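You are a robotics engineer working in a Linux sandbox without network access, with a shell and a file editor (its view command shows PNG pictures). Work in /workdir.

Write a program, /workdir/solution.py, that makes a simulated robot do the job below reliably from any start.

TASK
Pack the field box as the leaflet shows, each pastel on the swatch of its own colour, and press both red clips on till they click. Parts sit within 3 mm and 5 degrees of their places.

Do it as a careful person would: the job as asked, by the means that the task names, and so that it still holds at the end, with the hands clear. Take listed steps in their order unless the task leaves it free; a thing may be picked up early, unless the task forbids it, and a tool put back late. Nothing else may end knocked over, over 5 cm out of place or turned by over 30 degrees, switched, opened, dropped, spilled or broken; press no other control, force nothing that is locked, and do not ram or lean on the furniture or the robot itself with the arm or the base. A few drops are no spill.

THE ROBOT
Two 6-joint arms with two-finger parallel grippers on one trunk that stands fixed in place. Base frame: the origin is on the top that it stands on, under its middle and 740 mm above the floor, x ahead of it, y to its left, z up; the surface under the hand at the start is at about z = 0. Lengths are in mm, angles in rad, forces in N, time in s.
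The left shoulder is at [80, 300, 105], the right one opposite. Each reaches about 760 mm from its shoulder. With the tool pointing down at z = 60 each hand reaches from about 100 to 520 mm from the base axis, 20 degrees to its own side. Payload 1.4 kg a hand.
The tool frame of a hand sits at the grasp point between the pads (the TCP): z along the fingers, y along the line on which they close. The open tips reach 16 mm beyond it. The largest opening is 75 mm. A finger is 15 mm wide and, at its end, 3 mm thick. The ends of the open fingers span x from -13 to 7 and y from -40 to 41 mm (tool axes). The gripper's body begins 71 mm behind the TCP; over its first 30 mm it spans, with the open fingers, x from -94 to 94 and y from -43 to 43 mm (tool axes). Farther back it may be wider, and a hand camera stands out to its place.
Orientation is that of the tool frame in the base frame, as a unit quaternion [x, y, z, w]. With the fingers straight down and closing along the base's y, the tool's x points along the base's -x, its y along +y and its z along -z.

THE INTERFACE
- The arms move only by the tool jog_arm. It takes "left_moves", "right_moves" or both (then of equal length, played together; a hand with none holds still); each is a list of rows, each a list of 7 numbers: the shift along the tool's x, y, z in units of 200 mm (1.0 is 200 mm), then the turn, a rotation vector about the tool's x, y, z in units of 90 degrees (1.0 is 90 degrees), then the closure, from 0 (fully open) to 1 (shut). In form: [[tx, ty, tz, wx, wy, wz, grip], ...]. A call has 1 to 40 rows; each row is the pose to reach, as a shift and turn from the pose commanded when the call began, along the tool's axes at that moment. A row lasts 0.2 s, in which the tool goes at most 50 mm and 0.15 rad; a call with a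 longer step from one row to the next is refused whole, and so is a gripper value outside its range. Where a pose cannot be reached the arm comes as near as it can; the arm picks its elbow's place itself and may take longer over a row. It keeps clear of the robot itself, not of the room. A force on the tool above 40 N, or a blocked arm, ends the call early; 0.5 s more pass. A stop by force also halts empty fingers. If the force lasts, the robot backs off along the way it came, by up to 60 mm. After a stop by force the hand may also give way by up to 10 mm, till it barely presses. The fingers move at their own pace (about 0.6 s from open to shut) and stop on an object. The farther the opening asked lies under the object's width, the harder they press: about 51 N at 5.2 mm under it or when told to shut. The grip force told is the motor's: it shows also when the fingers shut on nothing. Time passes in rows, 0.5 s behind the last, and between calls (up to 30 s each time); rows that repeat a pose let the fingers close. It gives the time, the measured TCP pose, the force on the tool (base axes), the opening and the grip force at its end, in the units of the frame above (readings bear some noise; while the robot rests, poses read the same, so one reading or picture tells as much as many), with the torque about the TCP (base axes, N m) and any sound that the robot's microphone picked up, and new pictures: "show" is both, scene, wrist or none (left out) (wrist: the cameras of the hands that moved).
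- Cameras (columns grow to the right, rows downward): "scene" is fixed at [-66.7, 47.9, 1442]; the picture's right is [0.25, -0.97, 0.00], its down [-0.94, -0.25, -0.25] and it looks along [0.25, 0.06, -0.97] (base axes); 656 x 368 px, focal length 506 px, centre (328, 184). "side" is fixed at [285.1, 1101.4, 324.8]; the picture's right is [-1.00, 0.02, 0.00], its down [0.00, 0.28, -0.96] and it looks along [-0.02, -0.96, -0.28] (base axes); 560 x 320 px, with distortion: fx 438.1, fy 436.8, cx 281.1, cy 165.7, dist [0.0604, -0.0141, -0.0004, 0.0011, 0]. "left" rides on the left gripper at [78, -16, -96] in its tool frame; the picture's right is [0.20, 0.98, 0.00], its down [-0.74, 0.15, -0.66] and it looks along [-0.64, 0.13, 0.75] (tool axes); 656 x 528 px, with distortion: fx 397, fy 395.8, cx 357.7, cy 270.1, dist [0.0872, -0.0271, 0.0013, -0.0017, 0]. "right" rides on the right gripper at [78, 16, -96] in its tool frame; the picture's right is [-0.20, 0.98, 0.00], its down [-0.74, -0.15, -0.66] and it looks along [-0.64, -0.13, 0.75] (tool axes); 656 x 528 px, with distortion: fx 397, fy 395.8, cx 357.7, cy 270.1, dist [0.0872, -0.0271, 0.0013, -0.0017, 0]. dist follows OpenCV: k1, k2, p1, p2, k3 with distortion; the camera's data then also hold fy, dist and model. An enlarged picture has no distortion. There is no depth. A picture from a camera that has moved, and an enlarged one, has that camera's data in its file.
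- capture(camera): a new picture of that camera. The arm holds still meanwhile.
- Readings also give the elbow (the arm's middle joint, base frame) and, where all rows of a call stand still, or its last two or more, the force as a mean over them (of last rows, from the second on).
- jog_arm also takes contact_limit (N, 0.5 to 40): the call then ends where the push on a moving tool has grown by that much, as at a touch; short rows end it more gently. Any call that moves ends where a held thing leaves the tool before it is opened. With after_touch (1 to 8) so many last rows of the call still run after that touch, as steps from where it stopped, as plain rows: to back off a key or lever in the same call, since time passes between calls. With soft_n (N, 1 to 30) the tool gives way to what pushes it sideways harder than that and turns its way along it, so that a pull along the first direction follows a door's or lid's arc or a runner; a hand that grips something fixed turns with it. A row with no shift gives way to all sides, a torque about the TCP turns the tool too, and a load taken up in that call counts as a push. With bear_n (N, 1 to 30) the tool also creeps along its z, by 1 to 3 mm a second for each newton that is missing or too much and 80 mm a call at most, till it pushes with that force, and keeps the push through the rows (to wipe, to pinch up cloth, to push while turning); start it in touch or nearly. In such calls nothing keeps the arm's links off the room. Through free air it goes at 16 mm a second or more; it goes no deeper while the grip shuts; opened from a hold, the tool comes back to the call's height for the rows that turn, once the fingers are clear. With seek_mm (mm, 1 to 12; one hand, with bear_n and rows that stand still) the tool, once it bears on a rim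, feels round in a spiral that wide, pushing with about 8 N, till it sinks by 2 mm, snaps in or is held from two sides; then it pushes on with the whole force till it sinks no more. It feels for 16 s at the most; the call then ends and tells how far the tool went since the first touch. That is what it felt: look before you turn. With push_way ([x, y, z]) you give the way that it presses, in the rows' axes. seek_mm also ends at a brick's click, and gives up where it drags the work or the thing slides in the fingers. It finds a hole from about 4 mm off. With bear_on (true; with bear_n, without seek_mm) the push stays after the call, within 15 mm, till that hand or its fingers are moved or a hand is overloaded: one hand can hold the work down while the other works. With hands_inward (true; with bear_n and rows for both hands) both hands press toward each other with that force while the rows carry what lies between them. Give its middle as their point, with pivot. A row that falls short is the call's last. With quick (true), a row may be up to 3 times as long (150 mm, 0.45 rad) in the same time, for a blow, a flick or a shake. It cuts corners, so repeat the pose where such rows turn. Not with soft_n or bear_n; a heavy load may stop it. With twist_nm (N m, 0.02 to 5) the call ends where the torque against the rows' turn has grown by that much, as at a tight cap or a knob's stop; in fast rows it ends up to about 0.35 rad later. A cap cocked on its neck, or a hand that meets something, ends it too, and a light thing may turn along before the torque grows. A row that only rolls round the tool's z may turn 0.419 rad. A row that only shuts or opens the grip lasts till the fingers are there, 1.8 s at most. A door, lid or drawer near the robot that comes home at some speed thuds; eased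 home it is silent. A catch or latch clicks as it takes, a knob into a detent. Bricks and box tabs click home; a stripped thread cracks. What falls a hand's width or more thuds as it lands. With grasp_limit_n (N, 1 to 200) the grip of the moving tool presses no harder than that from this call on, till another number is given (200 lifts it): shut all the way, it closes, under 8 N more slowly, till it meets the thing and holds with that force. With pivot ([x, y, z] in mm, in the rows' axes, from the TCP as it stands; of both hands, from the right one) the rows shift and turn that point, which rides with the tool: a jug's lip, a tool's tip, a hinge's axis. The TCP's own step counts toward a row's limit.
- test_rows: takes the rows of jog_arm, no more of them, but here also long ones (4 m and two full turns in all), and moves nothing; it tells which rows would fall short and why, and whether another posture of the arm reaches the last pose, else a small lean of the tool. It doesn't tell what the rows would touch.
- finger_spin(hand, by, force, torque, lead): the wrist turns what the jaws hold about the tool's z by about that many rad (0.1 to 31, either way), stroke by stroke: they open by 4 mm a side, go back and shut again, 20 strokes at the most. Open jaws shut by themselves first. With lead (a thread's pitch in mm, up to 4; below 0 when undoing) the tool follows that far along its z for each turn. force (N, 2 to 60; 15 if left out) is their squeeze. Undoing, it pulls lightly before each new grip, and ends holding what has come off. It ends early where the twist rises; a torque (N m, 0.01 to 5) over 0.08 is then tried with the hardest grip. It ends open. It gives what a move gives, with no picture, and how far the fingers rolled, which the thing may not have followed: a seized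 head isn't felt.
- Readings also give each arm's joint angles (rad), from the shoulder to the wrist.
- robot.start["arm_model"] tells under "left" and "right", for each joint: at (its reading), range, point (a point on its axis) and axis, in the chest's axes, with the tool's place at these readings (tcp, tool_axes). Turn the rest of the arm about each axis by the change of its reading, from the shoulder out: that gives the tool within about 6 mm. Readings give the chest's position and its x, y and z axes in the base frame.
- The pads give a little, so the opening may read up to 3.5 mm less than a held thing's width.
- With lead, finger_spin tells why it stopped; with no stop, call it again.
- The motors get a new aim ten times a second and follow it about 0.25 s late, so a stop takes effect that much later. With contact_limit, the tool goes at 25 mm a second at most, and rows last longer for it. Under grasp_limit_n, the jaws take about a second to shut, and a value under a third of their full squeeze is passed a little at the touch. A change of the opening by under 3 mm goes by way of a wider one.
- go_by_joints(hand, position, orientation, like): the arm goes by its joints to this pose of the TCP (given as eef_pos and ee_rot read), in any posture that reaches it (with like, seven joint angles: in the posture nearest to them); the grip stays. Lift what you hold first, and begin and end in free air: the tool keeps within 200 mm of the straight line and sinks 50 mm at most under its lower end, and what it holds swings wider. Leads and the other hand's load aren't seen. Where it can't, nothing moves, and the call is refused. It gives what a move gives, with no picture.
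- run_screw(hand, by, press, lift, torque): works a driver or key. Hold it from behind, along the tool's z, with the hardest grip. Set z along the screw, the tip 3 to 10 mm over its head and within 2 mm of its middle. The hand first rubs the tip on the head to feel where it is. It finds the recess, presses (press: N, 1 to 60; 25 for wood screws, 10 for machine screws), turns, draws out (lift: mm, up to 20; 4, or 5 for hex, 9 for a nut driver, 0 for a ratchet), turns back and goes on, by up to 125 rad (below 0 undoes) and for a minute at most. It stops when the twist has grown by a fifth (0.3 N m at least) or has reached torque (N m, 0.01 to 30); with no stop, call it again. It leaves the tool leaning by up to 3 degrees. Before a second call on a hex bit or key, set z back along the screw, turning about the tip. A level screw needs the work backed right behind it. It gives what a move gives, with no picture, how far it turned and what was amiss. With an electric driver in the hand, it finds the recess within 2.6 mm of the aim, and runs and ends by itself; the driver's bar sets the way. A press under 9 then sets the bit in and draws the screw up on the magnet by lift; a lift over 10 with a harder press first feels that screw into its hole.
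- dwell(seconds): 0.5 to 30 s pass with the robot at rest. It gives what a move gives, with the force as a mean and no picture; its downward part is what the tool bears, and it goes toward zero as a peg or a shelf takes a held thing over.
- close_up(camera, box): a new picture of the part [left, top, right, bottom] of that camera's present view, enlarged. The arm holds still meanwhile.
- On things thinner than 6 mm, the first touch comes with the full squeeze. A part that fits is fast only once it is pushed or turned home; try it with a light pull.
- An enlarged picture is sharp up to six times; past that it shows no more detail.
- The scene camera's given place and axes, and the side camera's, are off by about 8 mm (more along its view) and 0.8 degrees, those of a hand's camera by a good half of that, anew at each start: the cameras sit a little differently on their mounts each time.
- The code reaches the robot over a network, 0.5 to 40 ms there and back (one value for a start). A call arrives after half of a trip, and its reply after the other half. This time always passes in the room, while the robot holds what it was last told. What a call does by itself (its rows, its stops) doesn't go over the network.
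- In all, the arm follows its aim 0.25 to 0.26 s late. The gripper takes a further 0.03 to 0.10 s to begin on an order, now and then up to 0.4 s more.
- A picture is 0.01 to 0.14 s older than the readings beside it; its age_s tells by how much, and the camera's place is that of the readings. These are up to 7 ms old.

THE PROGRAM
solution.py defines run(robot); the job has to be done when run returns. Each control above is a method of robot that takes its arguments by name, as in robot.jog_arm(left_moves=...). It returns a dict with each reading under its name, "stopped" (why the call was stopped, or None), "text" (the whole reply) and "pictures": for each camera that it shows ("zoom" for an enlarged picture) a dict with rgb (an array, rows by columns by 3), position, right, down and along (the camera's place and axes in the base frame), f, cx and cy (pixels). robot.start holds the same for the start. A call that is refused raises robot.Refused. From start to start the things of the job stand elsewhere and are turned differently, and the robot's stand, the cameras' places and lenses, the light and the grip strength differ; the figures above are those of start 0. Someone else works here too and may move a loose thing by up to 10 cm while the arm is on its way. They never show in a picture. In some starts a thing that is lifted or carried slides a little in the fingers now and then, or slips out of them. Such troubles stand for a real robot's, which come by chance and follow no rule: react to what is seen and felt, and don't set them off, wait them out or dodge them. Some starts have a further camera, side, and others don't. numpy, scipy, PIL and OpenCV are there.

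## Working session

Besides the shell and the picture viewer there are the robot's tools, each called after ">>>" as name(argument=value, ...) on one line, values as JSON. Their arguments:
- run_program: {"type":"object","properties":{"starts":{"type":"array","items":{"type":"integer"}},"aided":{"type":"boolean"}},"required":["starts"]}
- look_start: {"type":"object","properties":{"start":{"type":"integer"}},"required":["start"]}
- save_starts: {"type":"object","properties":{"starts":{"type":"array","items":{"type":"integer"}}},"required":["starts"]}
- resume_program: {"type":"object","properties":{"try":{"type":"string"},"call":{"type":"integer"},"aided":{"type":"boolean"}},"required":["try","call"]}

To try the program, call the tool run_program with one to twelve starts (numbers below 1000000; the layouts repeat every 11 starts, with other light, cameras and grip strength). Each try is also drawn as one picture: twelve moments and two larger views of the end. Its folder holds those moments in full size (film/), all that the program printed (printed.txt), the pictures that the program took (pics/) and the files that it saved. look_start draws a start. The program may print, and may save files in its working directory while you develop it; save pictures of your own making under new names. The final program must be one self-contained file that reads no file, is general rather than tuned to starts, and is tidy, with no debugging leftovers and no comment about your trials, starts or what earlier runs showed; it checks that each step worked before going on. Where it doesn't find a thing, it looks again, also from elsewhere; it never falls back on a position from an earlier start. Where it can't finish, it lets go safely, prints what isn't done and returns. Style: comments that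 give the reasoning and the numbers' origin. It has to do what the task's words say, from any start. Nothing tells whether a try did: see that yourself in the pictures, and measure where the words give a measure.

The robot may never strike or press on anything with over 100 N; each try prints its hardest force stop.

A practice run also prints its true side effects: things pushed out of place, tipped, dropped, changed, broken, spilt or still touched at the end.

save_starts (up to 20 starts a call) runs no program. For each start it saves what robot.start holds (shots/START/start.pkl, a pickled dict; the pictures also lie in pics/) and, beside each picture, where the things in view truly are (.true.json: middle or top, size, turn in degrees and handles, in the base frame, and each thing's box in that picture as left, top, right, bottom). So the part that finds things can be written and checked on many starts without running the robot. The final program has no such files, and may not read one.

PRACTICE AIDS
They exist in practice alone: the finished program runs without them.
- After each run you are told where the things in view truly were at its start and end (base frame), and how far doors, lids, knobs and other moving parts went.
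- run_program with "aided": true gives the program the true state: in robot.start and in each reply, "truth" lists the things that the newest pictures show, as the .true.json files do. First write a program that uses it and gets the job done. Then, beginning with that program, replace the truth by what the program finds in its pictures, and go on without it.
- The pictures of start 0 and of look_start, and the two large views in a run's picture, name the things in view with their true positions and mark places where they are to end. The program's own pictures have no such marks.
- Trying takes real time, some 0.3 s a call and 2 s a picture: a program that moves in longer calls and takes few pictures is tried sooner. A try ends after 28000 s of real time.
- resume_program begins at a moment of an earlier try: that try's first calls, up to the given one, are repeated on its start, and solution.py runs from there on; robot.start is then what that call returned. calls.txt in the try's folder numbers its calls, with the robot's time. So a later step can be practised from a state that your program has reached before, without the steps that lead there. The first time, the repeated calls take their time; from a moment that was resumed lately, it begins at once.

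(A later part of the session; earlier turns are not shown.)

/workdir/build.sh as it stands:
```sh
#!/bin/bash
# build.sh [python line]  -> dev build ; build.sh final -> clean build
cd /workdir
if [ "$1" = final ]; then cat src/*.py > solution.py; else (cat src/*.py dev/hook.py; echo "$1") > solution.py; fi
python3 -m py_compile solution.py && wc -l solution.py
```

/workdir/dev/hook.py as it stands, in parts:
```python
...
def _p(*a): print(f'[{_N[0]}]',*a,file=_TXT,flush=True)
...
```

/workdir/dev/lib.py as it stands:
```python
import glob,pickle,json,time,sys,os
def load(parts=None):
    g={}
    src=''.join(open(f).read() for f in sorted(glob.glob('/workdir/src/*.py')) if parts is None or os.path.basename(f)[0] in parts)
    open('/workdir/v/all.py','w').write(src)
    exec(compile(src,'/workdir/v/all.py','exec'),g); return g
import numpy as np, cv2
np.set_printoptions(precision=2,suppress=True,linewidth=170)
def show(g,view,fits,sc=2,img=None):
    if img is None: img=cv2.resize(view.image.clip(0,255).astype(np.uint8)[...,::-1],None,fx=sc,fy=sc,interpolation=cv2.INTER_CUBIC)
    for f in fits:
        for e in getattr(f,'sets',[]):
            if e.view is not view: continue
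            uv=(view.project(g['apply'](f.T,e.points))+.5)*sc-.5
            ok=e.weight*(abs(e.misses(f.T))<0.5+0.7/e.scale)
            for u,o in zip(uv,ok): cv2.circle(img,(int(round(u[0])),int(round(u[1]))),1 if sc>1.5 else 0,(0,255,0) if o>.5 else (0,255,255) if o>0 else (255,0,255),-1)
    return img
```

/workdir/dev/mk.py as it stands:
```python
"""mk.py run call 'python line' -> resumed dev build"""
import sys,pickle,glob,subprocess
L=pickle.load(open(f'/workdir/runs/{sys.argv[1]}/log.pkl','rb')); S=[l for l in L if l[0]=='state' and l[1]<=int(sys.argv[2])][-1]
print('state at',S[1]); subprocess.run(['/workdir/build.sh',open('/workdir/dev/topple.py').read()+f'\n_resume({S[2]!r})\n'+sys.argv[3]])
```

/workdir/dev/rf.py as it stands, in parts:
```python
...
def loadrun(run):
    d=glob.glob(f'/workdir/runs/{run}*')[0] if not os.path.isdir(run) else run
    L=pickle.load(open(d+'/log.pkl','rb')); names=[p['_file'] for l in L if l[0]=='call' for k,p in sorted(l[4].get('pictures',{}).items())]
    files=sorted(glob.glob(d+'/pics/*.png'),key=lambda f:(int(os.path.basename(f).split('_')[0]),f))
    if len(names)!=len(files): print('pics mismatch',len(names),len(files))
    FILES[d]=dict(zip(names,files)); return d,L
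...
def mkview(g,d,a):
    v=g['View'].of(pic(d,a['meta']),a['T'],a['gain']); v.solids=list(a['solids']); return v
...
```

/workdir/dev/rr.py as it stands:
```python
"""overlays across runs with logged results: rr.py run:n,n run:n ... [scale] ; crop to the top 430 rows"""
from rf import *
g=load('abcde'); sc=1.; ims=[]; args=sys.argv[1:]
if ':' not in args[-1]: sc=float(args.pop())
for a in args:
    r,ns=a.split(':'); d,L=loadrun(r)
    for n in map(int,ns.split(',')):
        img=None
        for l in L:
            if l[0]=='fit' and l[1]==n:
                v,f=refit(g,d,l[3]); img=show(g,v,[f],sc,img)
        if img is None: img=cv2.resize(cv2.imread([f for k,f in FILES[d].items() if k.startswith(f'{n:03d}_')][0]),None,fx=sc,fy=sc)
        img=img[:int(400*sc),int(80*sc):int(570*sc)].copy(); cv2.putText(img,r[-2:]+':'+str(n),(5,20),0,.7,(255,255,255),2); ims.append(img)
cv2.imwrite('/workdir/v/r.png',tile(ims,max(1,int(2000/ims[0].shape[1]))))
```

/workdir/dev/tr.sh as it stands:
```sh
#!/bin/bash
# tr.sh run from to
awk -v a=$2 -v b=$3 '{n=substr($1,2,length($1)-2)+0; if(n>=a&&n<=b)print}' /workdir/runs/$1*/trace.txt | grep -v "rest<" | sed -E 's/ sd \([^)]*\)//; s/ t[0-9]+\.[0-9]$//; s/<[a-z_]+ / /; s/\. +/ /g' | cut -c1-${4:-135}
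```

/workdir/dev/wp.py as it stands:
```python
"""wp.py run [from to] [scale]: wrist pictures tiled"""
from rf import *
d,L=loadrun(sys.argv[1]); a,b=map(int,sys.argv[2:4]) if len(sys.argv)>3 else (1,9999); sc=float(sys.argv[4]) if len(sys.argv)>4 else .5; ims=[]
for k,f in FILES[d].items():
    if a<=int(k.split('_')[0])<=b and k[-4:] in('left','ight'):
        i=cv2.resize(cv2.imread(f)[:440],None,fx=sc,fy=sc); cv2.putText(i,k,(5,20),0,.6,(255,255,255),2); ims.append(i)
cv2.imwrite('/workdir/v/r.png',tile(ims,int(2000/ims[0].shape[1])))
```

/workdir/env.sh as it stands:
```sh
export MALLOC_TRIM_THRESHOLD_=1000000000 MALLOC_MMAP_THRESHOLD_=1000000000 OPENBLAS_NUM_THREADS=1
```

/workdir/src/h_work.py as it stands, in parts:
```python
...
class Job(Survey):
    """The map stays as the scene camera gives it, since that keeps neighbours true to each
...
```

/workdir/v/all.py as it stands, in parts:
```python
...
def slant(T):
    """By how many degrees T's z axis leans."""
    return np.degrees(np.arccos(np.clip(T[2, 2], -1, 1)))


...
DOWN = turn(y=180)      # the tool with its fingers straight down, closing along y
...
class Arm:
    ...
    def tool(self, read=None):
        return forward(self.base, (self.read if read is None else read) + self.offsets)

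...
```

```bash
cd /workdir; grep -E "DROP|ROLL|RIGHTED|SETBACK|HUNT|CHOOSE|survey box|^\[[0-9]+\]     [ 0-9]+$|SOUND|set_down" runs/041_start105/trace.txt | cut -c1-170
```

```text
[7] survey box [307.5 206.5   8.7] -88.6 missing []
[8] CHOOSE clip 2 right at [ 317. -168.    6.] side 90 slant 0 cost 0.0 open 64 room 25.5
[14] DROP clip 2 [ 315. -168.   70.] 45
[23] survey box [307.4 206.6   8.8] -88.6 missing []
[25]     57 54 48 42 51 54 52 35 38 27 60 57 58 48 45 39 44 50 50 21 36 49 70 73
[26]     91 72 28 73 72 37 27 26 30 57 65 76 82 59 66 67 66 43 41 35 48 69 89 91
[26] ROLL clip 2 178 [ 315. -209.   31.] -179
[47] CHOOSE clip 2 left at [ 315. -209.   31.] side 0 slant 90 cost 4.0 open 20 room 50.3
[58] l set_down<turn_upright n53 at [258. -85. 109.] err (-0.4 1.5 -4.9 | 0.8 0.1 0.0) F [-2.  0.  0.] w2.7 t1115
[59] l set_down<turn_upright n9 at [259. -88.  38.] err (1.8 -2.9 6.8 | -1.6 -0.3 0.2) F [-1. -0.  2.] w2.7 t1118
[62] l let_go<set_down n7 at [230. -71.  45.] err (0.5 -1.6 -0.1 | -0.3 0.4 -0.1) F [-0. -1. -0.] w12.0 t1121
[65]     64 35 29 28 50 47 42 52 58 58 74 75 76 38 46 47 63 56 51 51 59 67 57 67
[66]     70 45 46 31 25 39 46 64 73 77 91 91 91 87 55 43 41 48 56 67 71 74 82 79
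[66] ROLL clip 2 0 [292. -47.   9.] -120
[83] RIGHTED
[84] CHOOSE clip 1 left at [232. 600.   3.] side 90 slant 0 cost 0.0 open 64 room 52.5
[93] DROP clip 1 [209. 520.  80.] -45
[102] survey box [307.4 206.5   8.9] -88.6 missing ['clip 1']
[102] HUNT clip 1
[103] HUNT found [202. 514.   4.] [  0.   0. -27.]
[104]     53 47 34 32 35 45 35 33 47 27 38 45 43 44 35 47 52 40 52 49 51 29 44 42
[105]     25 34 24 26 26 27 38 43 34 24 29 32 41 28 26 33 41 46 93 66 67 31 34 28
[105] ROLL clip 1 114 [210. 527.  28.] -27
[123] CHOOSE clip 1 left at [210. 527.  28.] side 0 slant 90 cost 0.0 open 20 room 34.4
[130] l set_down<turn_upright n24 at [273. 424. 112.] err (-0.6 -0.4 -2.2 | 0.5 0.5 -0.1) F [ 0. -1. -0.] w3.2 t1286
[131] l set_down<turn_upright n9 at [273. 425.  35.] err (-0.2 1.2 3.9 | -0.4 -0.3 0.2) F [-1. -1.  2.] w3.2 t1289
[134] l let_go<set_down n7 at [247. 442.  46.] err (1.3 1.4 1.7 | -0.3 -0.4 0.1) F [ 0. -2.  1.] w12.0 t1292
[137]     41 24 21 15 39 54 61 62 62 72 66 60 55 41 36 47 50 68 67 67 67 79 80 51
[138]     59 51 30 23 23 14 52 57 49 53 49 70 71 70 46 40 35 67 79 82 81 53 58 57
[138] ROLL clip 1 115 [313. 457.  27.] 53
[157] CHOOSE clip 1 left at [313. 457.  27.] side 0 slant 90 cost 0.0 open 20 room 22.4
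[165] l set_down<turn_upright n26 at [273. 424. 113.] err (-0.7 0.1 -1.1 | 0.2 0.1 -0.3) F [ 0.  1. -0.] w3.0 t1365
[166] l set_down<turn_upright n9 at [274. 423.  34.] err (-0.5 -0.3 3.3 | -0.7 -0.0 0.4) F [0. 1. 2.] w3.0 t1367
[169] l let_go<set_down n7 at [248. 440.  46.] err (1.7 0.3 1.5 | -0.1 -0.2 0.4) F [ 1. -1.  0.] w12.0 t1371
[172]     52 38 43 27 39 51 49 49 60 57 67 68 40 42 23 42 56 58 48 46 56 63 65 62
[173]     71 46 42 29 25 42 46 67 72 77 88 89 90 75 54 42 41 46 55 69 71 74 79 79
[173] ROLL clip 1 1 [288. 474.   8.] 53
[191] RIGHTED
[192] CHOOSE clip 2 left at [293. -46.   7.] side 90 slant 10 cost 0.7 open 64 room 67.8
[200] DROP clip 2 [290. -46.  90.] -55
[210] survey box [307.3 206.5   9. ] -88.6 missing []
[212]     76 77 83 66 67 59 50 40 38 32 48 56 69 70 84 61 61 49 47 45 15 24 37 75
[213]     57 52 73 77 75 72 40 42 63 62 67 62 55 51 42 50 51 17 28 27 54 54 50 46
[213] ROLL clip 2 117 [237. -24.  30.] 43
[234] CHOOSE clip 2 right at [237. -24.  30.] side 0 slant 90 cost 0.0 open 20 room 69.2
[242] r set_down<turn_upright n29 at [ 327. -101.  113.] err (0.4 -1.1 -1.8 | -0.5 0.3 0.2) F [-1. -0. -1.] w3.4 t1555
[243] r set_down<turn_upright n9 at [326. -99.  33.] err (0.2 1.4 1.5 | 0.1 -0.1 0.2) F [-0. -0. -0.] w3.4 t1557
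[246] r let_go<set_down n7 at [ 294. -100.   45.] err (0.8 0.2 0.6 | -0.1 0.2 0.1) F [ 1. -0.  0.] w11.9 t1561
[251]     57 29 40 32 45 51 50 49 64 60 74 74 70 25 36 47 60 54 45 49 61 67 55 66
[252]     76 39 34 26 29 39 46 68 59 79 95 95 95 57 51 31 40 46 57 70 75 74 80 82
[252] ROLL clip 2 0 [322. -51.   9.] -93
[269] RIGHTED
[270] CHOOSE clip 1 left at [289. 472.   8.] side 90 slant 0 cost 0.0 open 64 room 48.3
[277] DROP clip 1 [289. 475.  60.] 38
[286] survey box [307.2 206.6   9.1] -88.6 missing ['clip 1']
[286] HUNT clip 1
[288] HUNT found [315. 485.   4.] [ 0.  0. 59.]
[289]     35 22 20 15 34 34 53 53 71 59 56 52 48 38 35 43 45 48 58 58 72 60 68 43
[290]     62 54 32 26 28 18 51 47 51 52 47 64 72 65 46 37 34 68 77 83 78 53 56 63
[290] ROLL clip 1 120 [289. 477.  28.] 52
[309] CHOOSE clip 1 left at [289. 477.  28.] side 0 slant 90 cost 0.0 open 20 room 25.2
[317] l set_down<turn_upright n27 at [318. 423. 113.] err (-0.6 -0.1 -1.6 | 0.2 0.3 0.1) F [1. 0. 0.] w3.0 t1734
[318] l set_down<turn_upright n9 at [318. 424.  34.] err (-0.0 0.0 2.6 | -0.5 0.1 0.2) F [ 0. -3.  1.] w3.0 t1737
[321] l let_go<set_down n7 at [292. 441.  45.] err (1.7 0.2 0.5 | 0.1 -0.3 -0.1) F [ 0.  2. -1.] w11.9 t1740
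[324]     38 30 23 22 34 39 53 55 68 59 59 57 49 47 39 44 48 53 63 65 77 62 69 68
[325]     61 52 29 24 21 18 51 46 43 54 47 71 72 71 45 40 36 69 77 78 73 54 53 61
[325] ROLL clip 1 118 [340. 469.  28.] 40
[344] CHOOSE clip 1 left at [340. 469.  28.] side 0 slant 90 cost 0.0 open 20 room 20.4
[352] l set_down<turn_upright n27 at [318. 423. 113.] err (-1.1 -0.2 -1.8 | 0.3 0.3 0.1) F [-1. -1.  1.] w2.9 t1812
[353] l set_down<turn_upright n9 at [320. 426.  34.] err (0.0 2.0 3.0 | -0.0 -0.1 0.1) F [0. 1. 2.] w2.9 t1814
[356] l let_go<set_down n7 at [291. 440.  44.] err (-0.3 -0.3 0.0 | 0.1 -0.3 -0.1) F [ 1. -1.  0.] w11.9 t1818
[359]     37 30 23 14 36 46 55 59 74 58 58 51 50 47 34 44 49 63 63 63 76 61 70 67
[360]     60 53 30 24 22 17 54 49 43 53 47 71 72 69 46 41 36 69 78 79 70 54 58 61
[360] ROLL clip 1 122 [342. 462.  28.] 44
[361] CHOOSE clip 1 left at [342. 462.  28.] side 0 slant 90 cost 0.0 open 20 room 10.0
[368] l set_down<turn_upright n28 at [316. 423. 112.] err (-1.6 -0.5 -2.4 | 0.2 0.4 0.1) F [-0.  0. -0.] w3.0 t1853
[369] l set_down<turn_upright n9 at [317. 424.  34.] err (-1.0 0.4 2.1 | -0.5 0.1 0.1) F [-1. -0.  0.] w3.0 t1856
[372] l let_go<set_down n7 at [292. 441.  46.] err (1.7 -0.1 1.4 | 0.2 -0.2 -0.1) F [ 0. -0.  1.] w11.9 t1859
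[373] SETBACK the clip 1 does not stay on its legs
[382] survey box [307.1 206.6   9.4] -88.6 missing []
[384]     38 30 26 18 32 46 51 55 56 57 56 53 48 45 41 38 46 51 62 63 64 59 68 64
[385]     61 52 30 24 20 18 51 46 43 54 48 72 72 67 46 41 36 69 78 78 68 52 52 61
[385] ROLL clip 1 114 [336. 472.  27.] 39
[386] CHOOSE clip 1 left at [336. 472.  27.] side 0 slant 90 cost 0.0 open 20 room 29.0
[393] l set_down<turn_upright n26 at [377. 425. 114.] err (-1.7 0.3 -1.1 | 0.1 0.3 0.3) F [-0. -1. -1.] w2.8 t1918
[394] l set_down<turn_upright n9 at [380. 425.  34.] err (1.0 0.2 2.4 | 0.1 -0.3 0.3) F [ 0. -0.  1.] w2.8 t1920
[397] l let_go<set_down n7 at [351. 439.  43.] err (0.6 -1.5 -2.0 | -0.0 0.5 -0.2) F [ 0. -0. -0.] w12.1 t1924
[400]     54 39 35 37 44 46 49 49 59 58 69 68 67 27 40 44 58 59 48 48 58 64 58 63
[401]     71 46 46 28 25 40 47 68 73 78 89 91 91 83 56 43 41 47 55 67 71 73 82 78
[401] ROLL clip 1 1 [399. 467.   7.] 57
[419] RIGHTED
[420] CHOOSE clip 2 left at [324. -49.   8.] side 90 slant 10 cost 0.7 open 64 room 72.1
[438] CHOOSE clip 1 left at [399. 467.   7.] side 270 slant 0 cost 0.0 open 64 room 58.5
```

```bash
cd /workdir/dev; . ../env.sh; python3 rr.py 041_start105:125,126,130,137,138,165,172,173,317,324,325,393; ./tr.sh 041_start105 123 138 190
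```

```text
[123] CHOOSE clip 1 left at [210 527 28.] side 0 slant 90 cost 0.0 open 20 room 34.4
[124] l approach n20 at [156 529 111.] err (-0.1 -0.3 -0.1 | -0.1 0.0 0.0) F [-0 -1 -0.] w19.9 t1269
[124]   fit fit_within sup 0.83 n137 d (-0.4 -0.8 -1.6 | -2.0 0.2 -0.5)
[125] l close_in n11 at [154 524 55.] err (0.3 -0.1 -0.1 | 0.0 0.0 -0.2) F [-0 -1 -1.] w19.9 t1272
[125]   fit fit_within sup 0.83 n119 d (-0.3 0.6 -0.5 | 1.7 -0.1 0.5)
[126] l close_in n12 at [156 531 36.] err (-0.5 -0.3 0.5 | 0.0 -0.0 -0.0) F [-0 0 1.] w19.9 t1275
[128] l grip 45 at [156 531 36.] w3.2 f54
[130] l set_down n24 at [273 424 112.] err (-0.6 -0.4 -2.2 | 0.5 0.5 -0.1) F [ 0 -1 -0.] w3.2 t1286
[130]   fit fit_within sup 1.00 n55 d (0.4 0.5 -0.0 | 0.0 0.0 0.4)
[131] l set_down n9 at [273 425 35.] err (-0.2 1.2 3.9 | -0.4 -0.3 0.2) F [-1 -1 2.] w3.2 t1289
[133] l grip None at [274 425 34.] w12.0 f0
[134] l let_go n7 at [247 442 46.] err (1.3 1.4 1.7 | -0.3 -0.4 0.1) F [ 0 -2 1.] w12.0 t1292
[135] l rise n4 at [246 439 115.] err (0.7 -0.9 0.5 | -0.7 -0.3 0.1) F [-1 -0 -1.] w12.0 t1294
[137] l see_roll n20 at [215 514 103.] err (0.5 -0.8 0.2 | -0.7 0.1 -0.3) F [-0 -1 1.] w74.8 t1301
[137]     41 24 21 15 39 54 61 62 62 72 66 60 55 41 36 47 50 68 67 67 67 79 80 51
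[138] l see_roll n14 at [329 466 102.] err (-1.0 -0.6 -0.7 | -0.2 0.1 0.0) F [-1 1 -0.] w74.8 t1305
[138]     59 51 30 23 23 14 52 57 49 53 49 70 71 70 46 40 35 67 79 82 81 53 58 57
[138] ROLL clip 1 115 [313 457 27.] 53Traceback (most recent call last):
  File "/workdir/dev/rr.py", line 12, in <module>
    if img is None: img=cv2.resize(cv2.imread([f for k,f in FILES[d].items() if k.startswith(f'{n:03d}_')][0]),None,fx=sc,fy=sc)
                                              ~~~~~~~~~~~~~~~~~~~~~~~~~~~~~~~~~~~~~~~~~~~~~~~~~~~~~~~~~~~~^^^
IndexError: list index out of range
```

View /workdir/v/r.png

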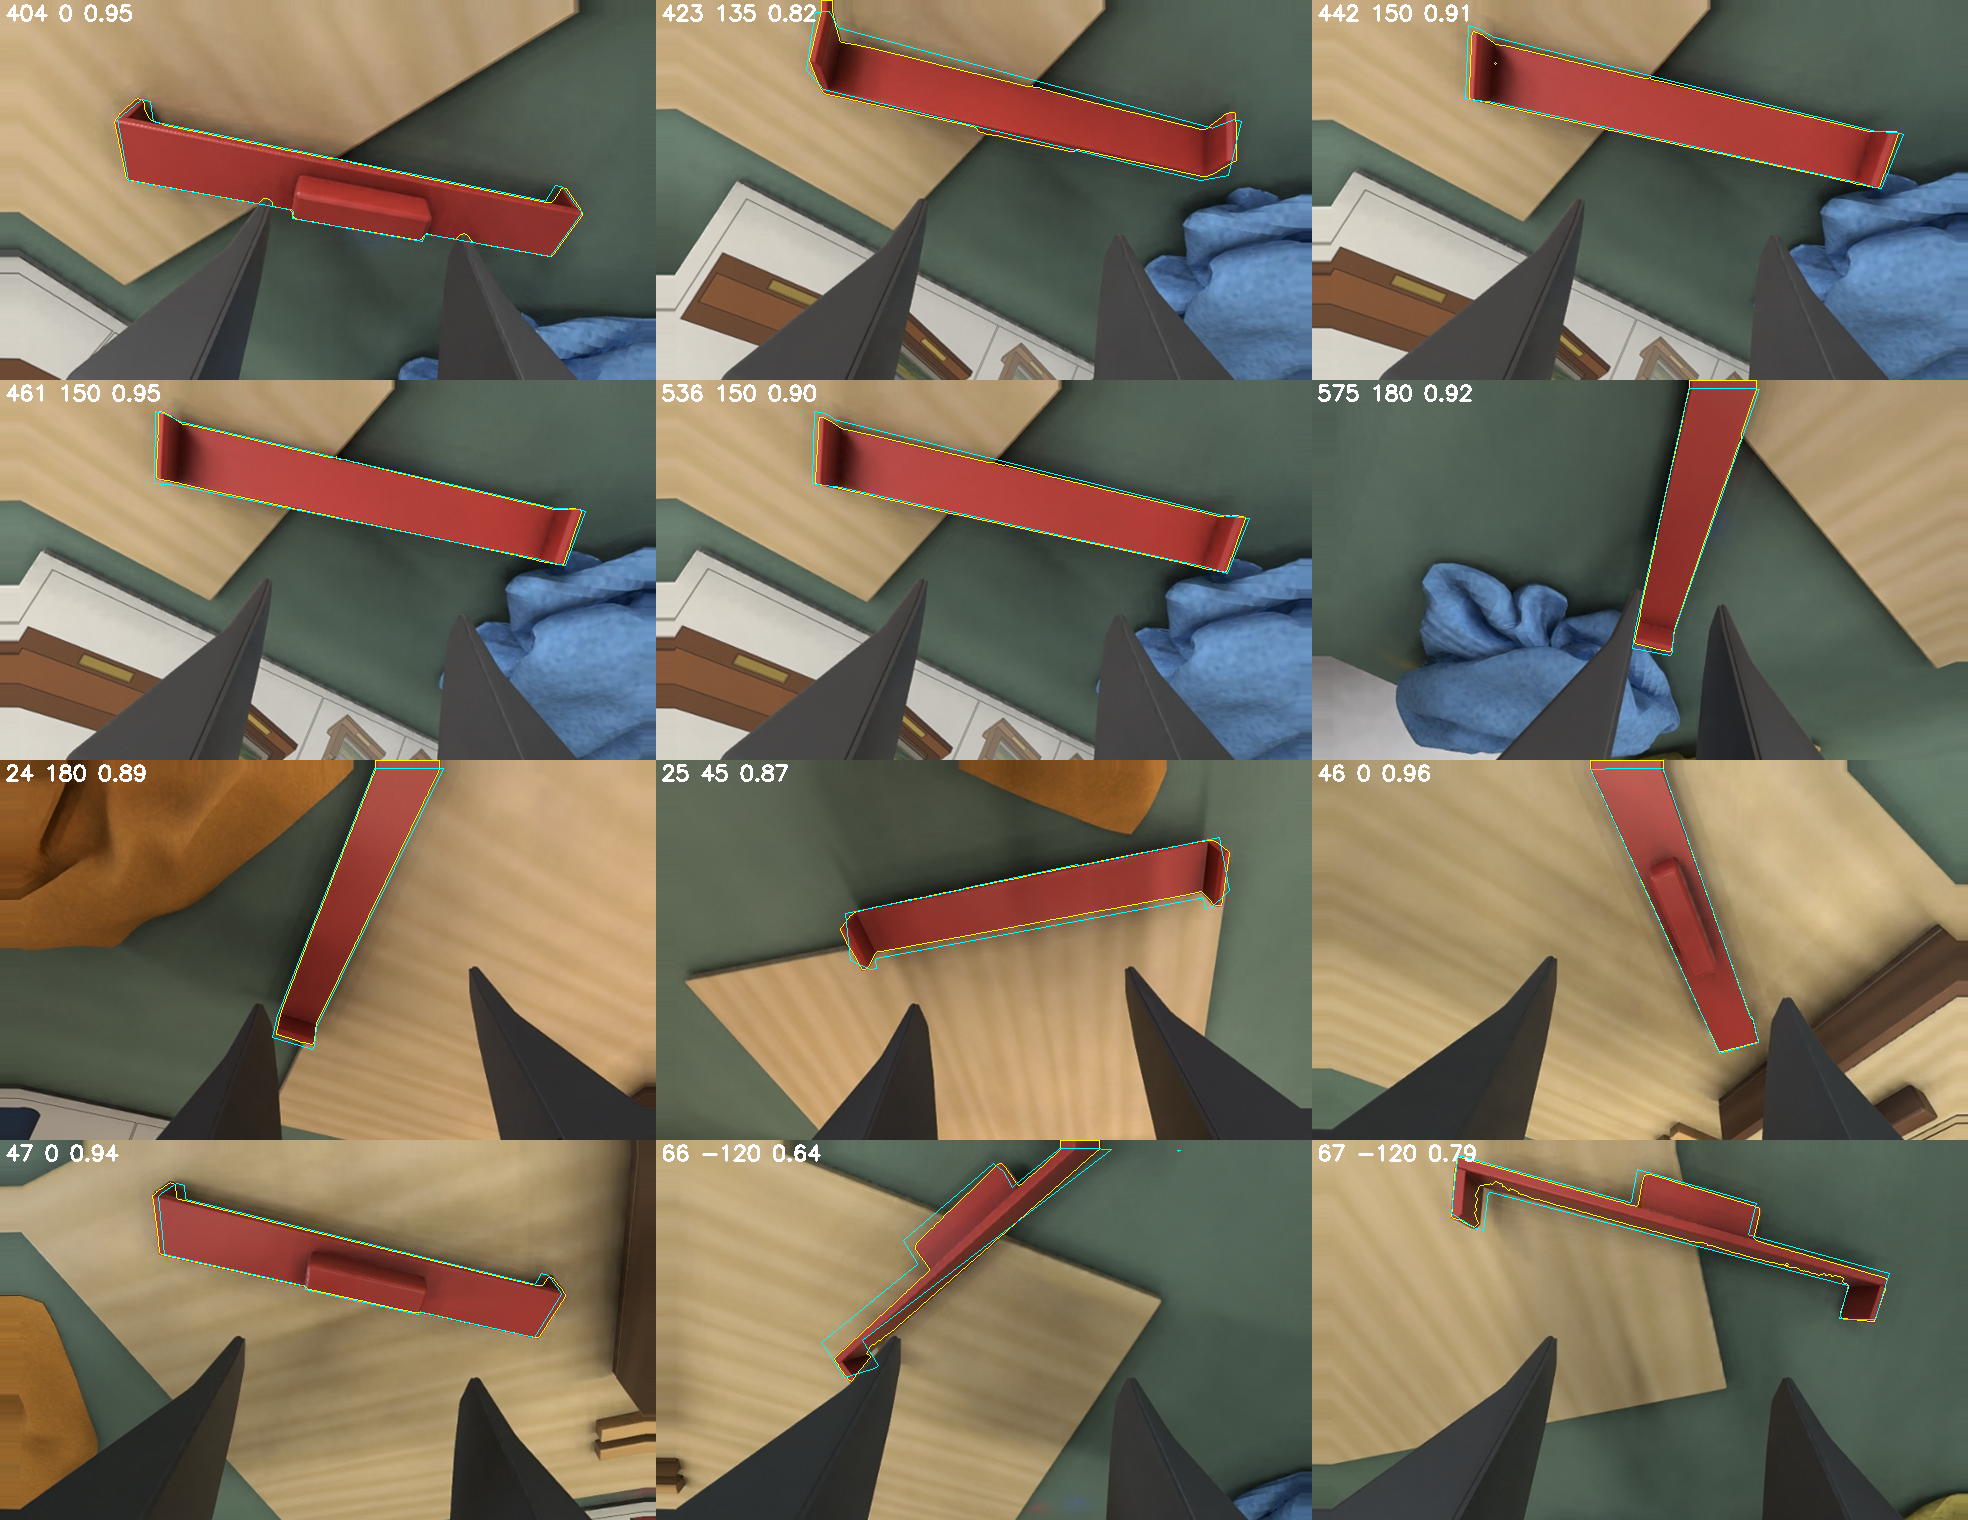

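```bash
cd /workdir/dev; . ../env.sh; python3 rr.py 041_start105:130,137,138,165,172,173,317,324,325 | cut -c1-100 | awk 'NR%12==0'
```

```text
(no output)
```

View /workdir/v/r.png

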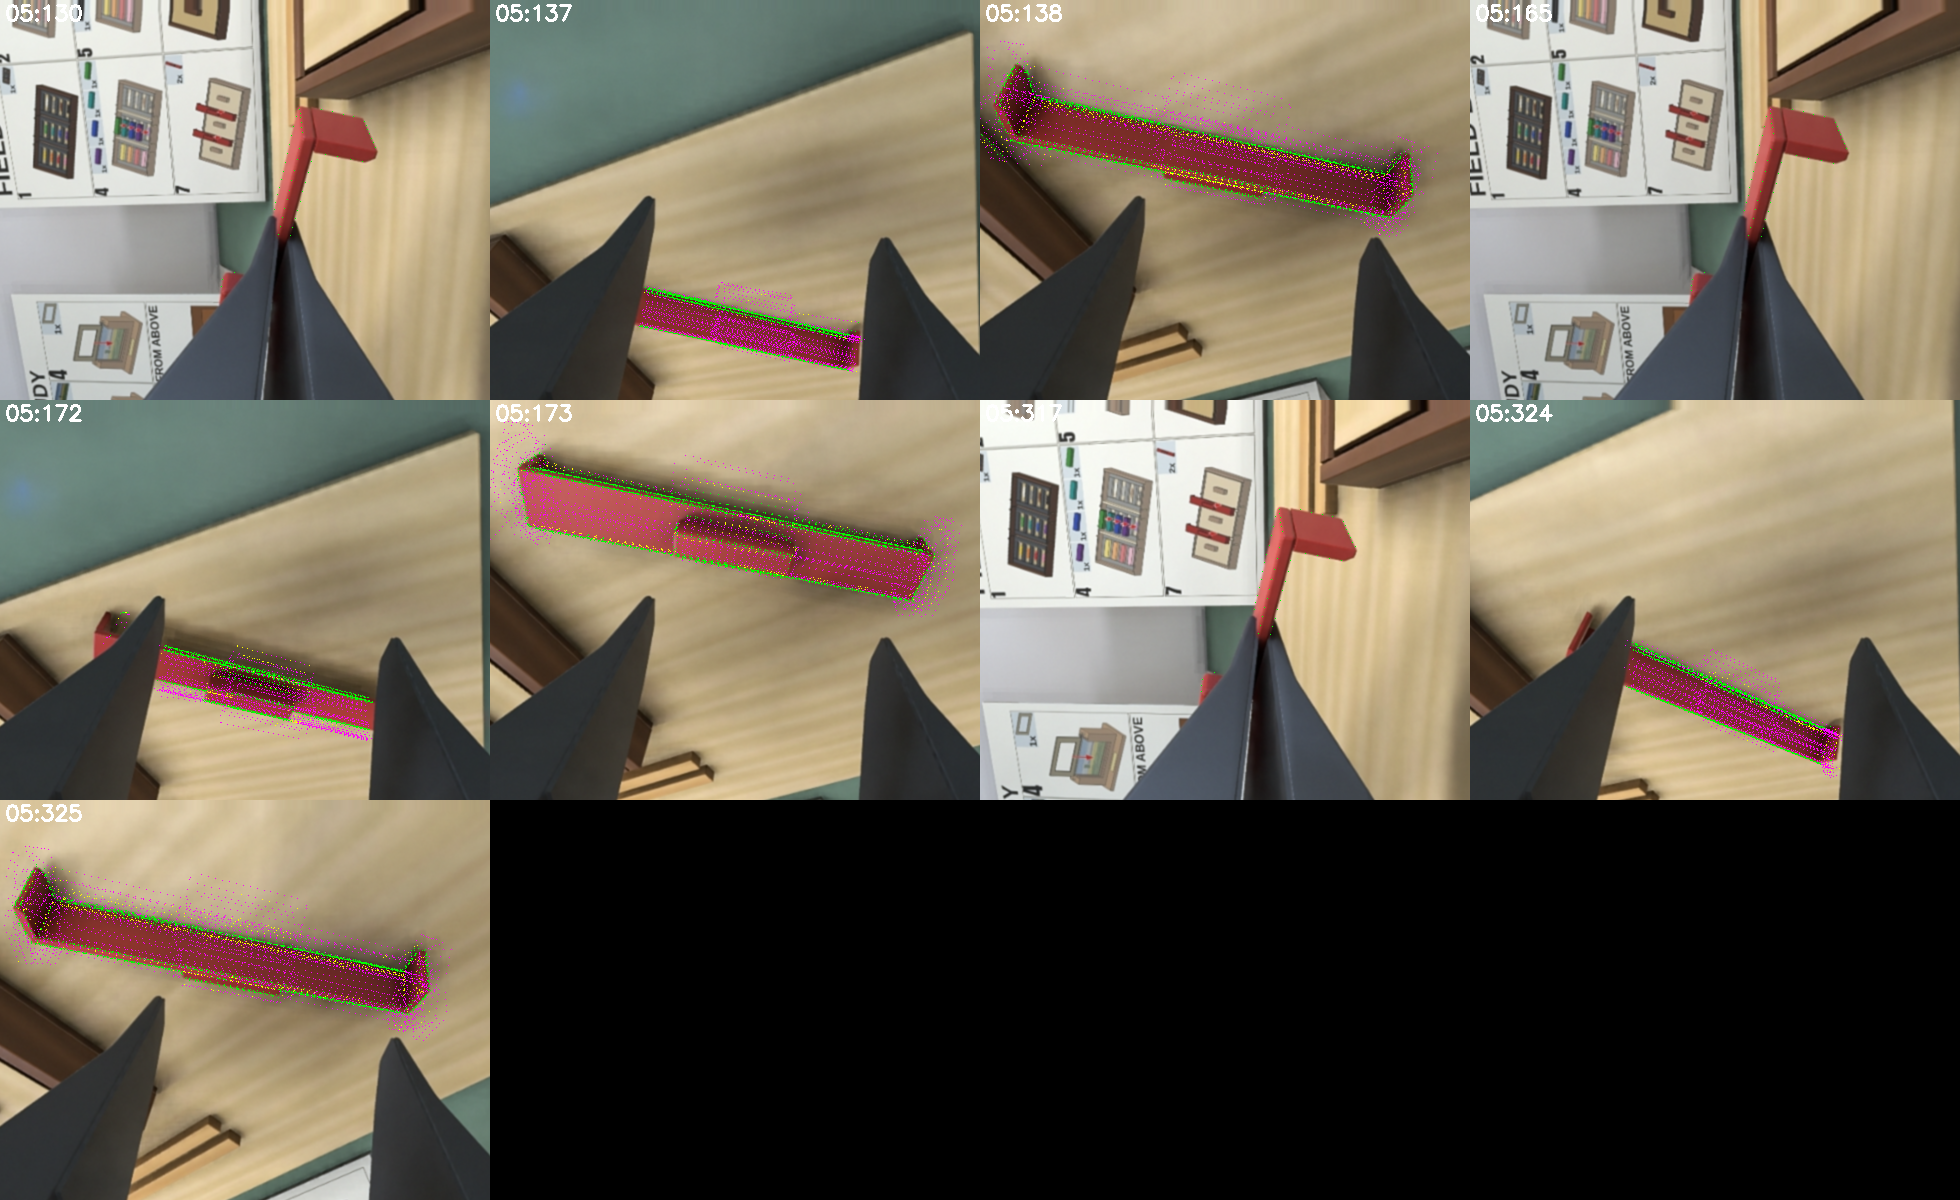

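```bash
cd /workdir/dev; . ../env.sh; cat > t106.py <<'EOF'
"""which views tell the roll?"""
from rf import *
g=load('abcde'); d,L=loadrun(sys.argv[1]); rolls=np.arange(-165,181,15)
print(' '*16,' '.join('%4d'%r for r in rolls)); last=None
for l in L:
    if l[0]=='extra' and l[3]['back'] in(0,):
        a=l[3]; v=mkview(g,d,a); B=g['red_bars'](v,a['at'])
        if l[2]!=last: print(); last=l[2]
        if not B: print(l[1],l[2],a['ang'],a['back'],'none'); continue
        print('%3d %2d %4d %3d '%(l[1],l[2],a['ang'],a['back']),' '.join('%4d'%(99*g['fit_roll'](v,*B[0],r)[0]) for r in rolls))
EOF
python3 t106.py 041_start105
cat >> topple.py <<'EOF'
_lg=Job.let_go
def _snaps():
    def let_go(s,arm):
        if slant(arm.tool()@DOWN)<55: return _lg(s,arm)
        dr,gr=arm.drive,arm.grip
        def snap(): arm.robot.capture(camera=arm.name); _p('SNAP')
        snap(); arm.drive=lambda *a,**k:(dr(*a,**k),snap()); arm.grip=lambda *a,**k:(gr(*a,**k),snap())
        try: _lg(s,arm)
        finally: del arm.drive,arm.grip
    Job.let_go=let_go
EOF
python3 mk.py 038_start105 341 '_snaps(); _topple([(1,45,80,(-20,-80)),(1,38,60),(1,38,60)])'
```

```text
                 -165 -150 -135 -120 -105  -90  -75  -60  -45  -30  -15    0   15   30   45   60   75   90  105  120  135  150  165  180

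 29  2   90   0    93   77   33   72   44   36   25   26   33   41   75   78   79   82   68   68   53   40   42   33   49   68   95   94
 38  2  -90   0    84   48   49   34   42   43   48   68   66   69   87   79   74   45   32   26   31   39   46   74   37   84   89   87

 68  3   90   0    78   71   64   66   57   48   40   41   55   60   91   92   91   72   68   63   46   42   29   27   47   46   70   76
 77  3  -90   0    77   47   38   32   24   37   47   61   76   78   91   81   79   57   46   37   36   47   58   64   77   78   86   78

107  4   90   0    38   26   28   27   25   26   38   42   28   24   30   28   42   28   22   32   41   48   93   67   59   30   32   28
116  4  -90   0    49   48   39   44   49   38   44   46   39   37   46   48   54   37   66   54   42   34   60   62   47   48   49   50

141  5   90   0    37   27   28   27   26   25   34   31   29   31   33   31   41   37   28   31   31   37   92   71   53   36   32   28
150  5  -90   0    59   49   49   25   16   17   55   58   50   51   49   65   66   69   53   45   36   68   78   84   80   55   56   58

176  6   90   0    82   75   73   67   56   46   39   31   50   53   93   94   94   78   74   67   47   39   31   29   47   47   77   80
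185  6  -90   0    70   44   33   24   32   43   45   66   71   76   86   89   88   69   54   30   40   47   55   64   65   69   79   70

216  7   90   0    42   49   44   41   39   51   35   48   47   36   45   33   28   29   30   35   34   28   30   55   36   31   50   31
225  7  -90   0    49   54   52   26   30   53   54   44   41   52   46   67   66   69   64   47   40   72   73   81   74   54   57   45

254  8   90   0    76   69   69   68   57   44   44   29   50   89   93   93   94   74   51   63   61   44   34   34   30   42   74   78
263  8  -90   0    77   47   34   30   19   38   44   64   71   87   92   90   90   53   49   35   41   41   52   62   69   71   79   79

293  9   90   0    41   28   28   26   25   24   36   44   28   28   32   33   39   27   27   28   31   36   93   70   70   33   34   29
302  9  -90   0    61   52   47   25   20   17   55   52   49   52   50   68   67   69   48   45   37   68   77   82   77   53   57   58

328 10   90   0    38   26   28   27   27   25   38   30   28   27   31   35   40   28   26   27   34   55   94   71   53   38   33   28
337 10  -90   0    58   53   50   25   16   18   50   47   43   53   46   69   65   66   62   46   37   70   78   79   75   54   58   55

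404 11   90   0    81   71   72   69   56   44   41   33   55   73   93   93   93   76   72   66   45   42   35   31   45   46   77   81
413 11  -90   0    69   46   45   25   31   43   46   66   72   75   86   88   88   81   55   34   39   47   56   65   67   70   79   74
2266 solution.py
state at 341
```

>>> resume_program(try="038_start105", call=341)

```text
start 105: the program ran to its end; ended at 1098 s after 58 calls; force stops 0; side effects: none; picture: runs/042_start105/film.png
truly, at the start (base frame, mm): field box middle [297.0, 200.0, 28.0], turned -90.0 degrees; chunky pastel middle [383.0, 10.0, 17.0], turned -139.0 degrees; chunky pastel middle [494.0, -4.0, 17.0], turned -84.0 degrees; chunky pastel middle [620.0, -113.0, 9.0], turned -81.0 degrees; chunky pastel middle [452.0, -198.0, 17.0], turned -108.0 degrees; chunky pastel middle [281.0, -14.0, 17.0], turned -109.0 degrees; chunky pastel middle [375.0, -100.0, 17.0], turned 78.0 degrees; chunky pastel middle [281.0, -114.0, 17.0], turned 54.0 degrees; chunky pastel middle [157.0, 106.0, 9.0], turned -122.0 degrees; chunky pastel middle [478.0, 77.0, 17.0], turned -133.0 degrees; chunky pastel middle [126.0, 2.0, 9.0], turned 27.0 degrees; chunky pastel middle [110.0, -128.0, 9.0], turned -143.0 degrees; chunky pastel middle [221.0, -9.0, 17.0], turned 26.0 degrees; foam-lined cover middle [190.0, 473.0, 21.0], turned -78.0 degrees; foam-lined cover middle [355.0, 450.0, 22.0], turned 0.0 degrees; foam-lined cover middle [463.0, 450.0, 22.0], turned 0.0 degrees
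truly, at the end (base frame, mm): field box middle [297.0, 200.0, 28.0], turned -90.0 degrees; foam-lined cover middle [297.0, 200.0, 51.0], turned 90.0 degrees; foam-lined cover middle [296.0, 291.0, 51.0], turned 90.0 degrees; foam-lined cover middle [297.0, 107.0, 51.0], turned -90.0 degrees; divider middle [297.0, 246.0, 32.0], turned -90.0 degrees; divider middle [296.0, 154.0, 32.0], turned 90.0 degrees; spring clip middle [297.0, -175.0, 25.0], turned -90.0 degrees; spring clip middle [191.0, 496.0, 20.0], turned -127.0 degrees; purple duster middle [353.0, -568.0, 19.0]; red duster middle [119.0, -503.0, 14.0]; orange duster middle [299.0, -339.0, 16.0]; blue painting shirt middle [371.0, 825.0, 25.0]; yellow painting shirt middle [122.0, 835.0, 24.0]; packing board middle [354.0, 200.0, 9.0], turned -90.0 degrees; frame leaflet middle [641.0, 720.0, 133.0], turned -90.0 degrees; holder leaflet middle [641.0, -400.0, 133.0], turned -90.0 degrees
[45, 80, (-20, -80)] True
Setback: the clip 1 is not where it was
Setback: the fingers missed the clip 1
calls 58 real 158 cpu 45
```

```bash
cd /workdir; sed -n 1,200p runs/042_start105/trace.txt | cut -c1-150 | grep -v "fit sightings" | tail -62; cd dev; . ../env.sh; python3 wp.py 042_start105 20 60 0.6
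```

```text
[7] survey box [307.5 206.5   8.7] -88.6 missing []
[8] CHOOSE clip 1 left at [232. 600.   4.] side 90 slant 0 cost 0.0 open 64 room 52.3
[9] l approach<pick n24 at [229. 599. 103.] err (-0.4 0.4 0.1 | 0.1 0.1 0.0) F [-0.  0.  0.] w64.1 t988
[9]   fit fit_within<sight sup 0.82 n221 d (-1.6 1.6 1.9 | 0.6 -0.2 -0.7) t0.1
[10] l close_in<pick n10 at [228. 599.  62.] err (0.0 -1.1 -0.4 | -0.4 -0.1 0.1) F [ 0.  0. -0.] w64.1 t990
[10]   fit fit_within<sight sup 0.89 n213 d (-0.1 -0.6 0.1 | -0.1 -0.0 0.1) t0.0
[11] l close_in<pick n11 at [228. 600.  44.] err (-0.6 0.1 0.2 | 0.0 0.2 -0.2) F [-0. -0.  1.] w64.1 t993
[13] l grip 45 at [229. 601.  45.] w49.0 f42
[15] l insist<work n27 at [208. 520.  78.] err (-0.2 -1.3 -2.0 | -0.3 0.1 -0.1) F [ 1.  0. -0.] w49.0 t1002
[15] DROP clip 1 [209. 521.  80.] -45
[17] l grip None at [208. 520.  78.] w74.9 f0
[18] l rise<insist n2 at [210. 522. 102.] err (1.5 1.0 0.2 | 0.2 -0.3 -0.1) F [ 0.  0. -1.] w74.9 t1004
[19] l rest<survey n19 at [-159.  532.  172.] err (0.0 0.0 1.2 | 0.5 0.6 0.1) F [ 1. -1. -1.] w74.9 t1009
[24] survey box [307.4 206.6   8.8] -88.6 missing ['clip 1']
[24] HUNT clip 1
[25] l hunt<locate n25 at [210. 522. 131.] err (1.3 1.8 0.6 | 0.4 -0.3 -0.0) F [-1.  1. -0.] w74.9 t1022
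[25] HUNT found [198. 502.   4.] [  0.   0. -23.]
[26] l see_roll<turn_upright n17 at [155. 401. 103.] err (0.1 -0.1 0.5 | 0.1 -0.1 0.0) F [ 0. -0. -1.] w74.9 t1028
[26]     50 46 50 56 55 43 34 28 47 34 34 43 36 42 47 44 47 39 45 41 52 30 28 39
[27] l see_roll<turn_upright n15 at [179. 504. 103.] err (-0.7 -0.0 0.2 | -0.1 0.0 -0.1) F [-1.  0.  0.] w74.9 t1032
[27]     25 28 27 26 26 25 38 43 33 25 28 23 39 25 26 34 35 48 59 65 65 29 33 30
[27] ROLL clip 1 0 [198. 502.   4.] -23
[27] RIGHTED
[28] CHOOSE clip 1 left at [198. 502.   4.] side 90 slant 0 cost 0.0 open 64 room 65.6
[29] l approach<pick n9 at [199. 501. 101.] err (0.6 -0.3 -1.1 | -0.2 0.1 0.2) F [0. 1. 0.] w64.2 t1036
[29]   fit fit_within<sight sup 0.34 n222 d (-0.6 7.0 2.4 | 2.1 0.2 0.5) t0.1
[29]   fit fit_within<sight sup 0.60 n227 d (-0.7 13.3 4.8 | 20.4 -0.1 0.3) t0.1
[30] l close_in<pick n12 at [195. 497.  63.] err (0.4 1.2 0.8 | 0.1 -0.2 -0.2) F [ 0. -0.  0.] w64.2 t1039
[30]   fit fit_within<sight sup 0.33 n211 d (1.1 3.6 2.5 | 0.3 -1.3 1.5) t0.0
[30]   fit fit_within<sight sup 0.34 n210 d (1.6 4.0 2.4 | 1.0 -0.6 1.9) t0.0
[30] SETBACK the clip 1 is not where it was
[31] l rest<survey n20 at [-158.  531.  172.] err (0.8 -1.7 0.6 | 0.2 0.4 0.0) F [0. 1. 0.] w64.2 t1044
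[36] survey box [307.3 206.6   8.9] -88.6 missing ['clip 1']
[36] HUNT clip 1
[37] l hunt<locate n25 at [198. 501. 130.] err (-0.8 -1.1 -0.1 | 0.1 0.1 0.1) F [-1. -0.  0.] w75.1 t1056
[37]   fit spot<hunt sup 0.06 n212 d (-0.3 0.4 2.7 | -4.8 -1.3 0.2) t0.1
[37] HUNT found [198. 502.   4.] [  0.   0. -23.]
[38] CHOOSE clip 1 left at [198. 502.   4.] side 90 slant 0 cost 0.0 open 64 room 65.0
[39] l approach<pick n11 at [198. 500. 103.] err (0.1 -0.1 -0.0 | -0.2 -0.0 0.1) F [ 0. -0. -0.] w63.3 t1061
[39]   fit fit_within<sight sup 0.32 n222 d (-0.4 7.3 2.6 | 1.4 0.3 0.0) t0.0
[39]   fit fit_within<sight sup 0.59 n231 d (-0.3 14.1 5.0 | 20.5 -0.1 -0.2) t0.1
[40] l close_in<pick n12 at [196. 496.  63.] err (1.1 0.2 0.5 | 0.0 -0.1 0.0) F [ 0.  0. -0.] w63.3 t1064
[40]   fit fit_within<sight sup 0.33 n210 d (1.3 3.8 2.3 | 0.4 -1.3 1.6) t0.0
[40]   fit fit_within<sight sup 0.34 n211 d (1.7 4.3 2.2 | 1.2 -0.6 2.0) t0.1
[41] l close_in<pick n11 at [198. 502.  45.] err (-0.0 0.5 0.0 | 0.4 -0.0 -0.1) F [-1.  0. -1.] w63.3 t1067
[43] l grip 45 at [197. 502.  45.] w0.0 f0
[43] SETBACK the fingers missed the clip 1
[45] l grip None at [197. 502.  45.] w0.0 f0
[47] l grip None at [197. 502.  45.] w7.8 f0
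[48] l rise<let_go n4 at [196. 501. 101.] err (-1.3 -0.7 -2.5 | -0.3 0.2 0.0) F [ 1. -1. -0.] w7.8 t1075
[49] l rest<survey n19 at [-160.  532.  171.] err (-1.7 -0.3 0.0 | 0.0 0.1 0.1) F [ 0.  0. -1.] w7.8 t1079
[57] survey box [307.2 206.7   9.2] -88.6 missing []
[58] l rest<work n19 at [238. 565. 171.] err (-0.3 0.9 -0.5 | -0.2 0.0 -0.0) F [ 1. -0.  0.] w7.8 t1098
```

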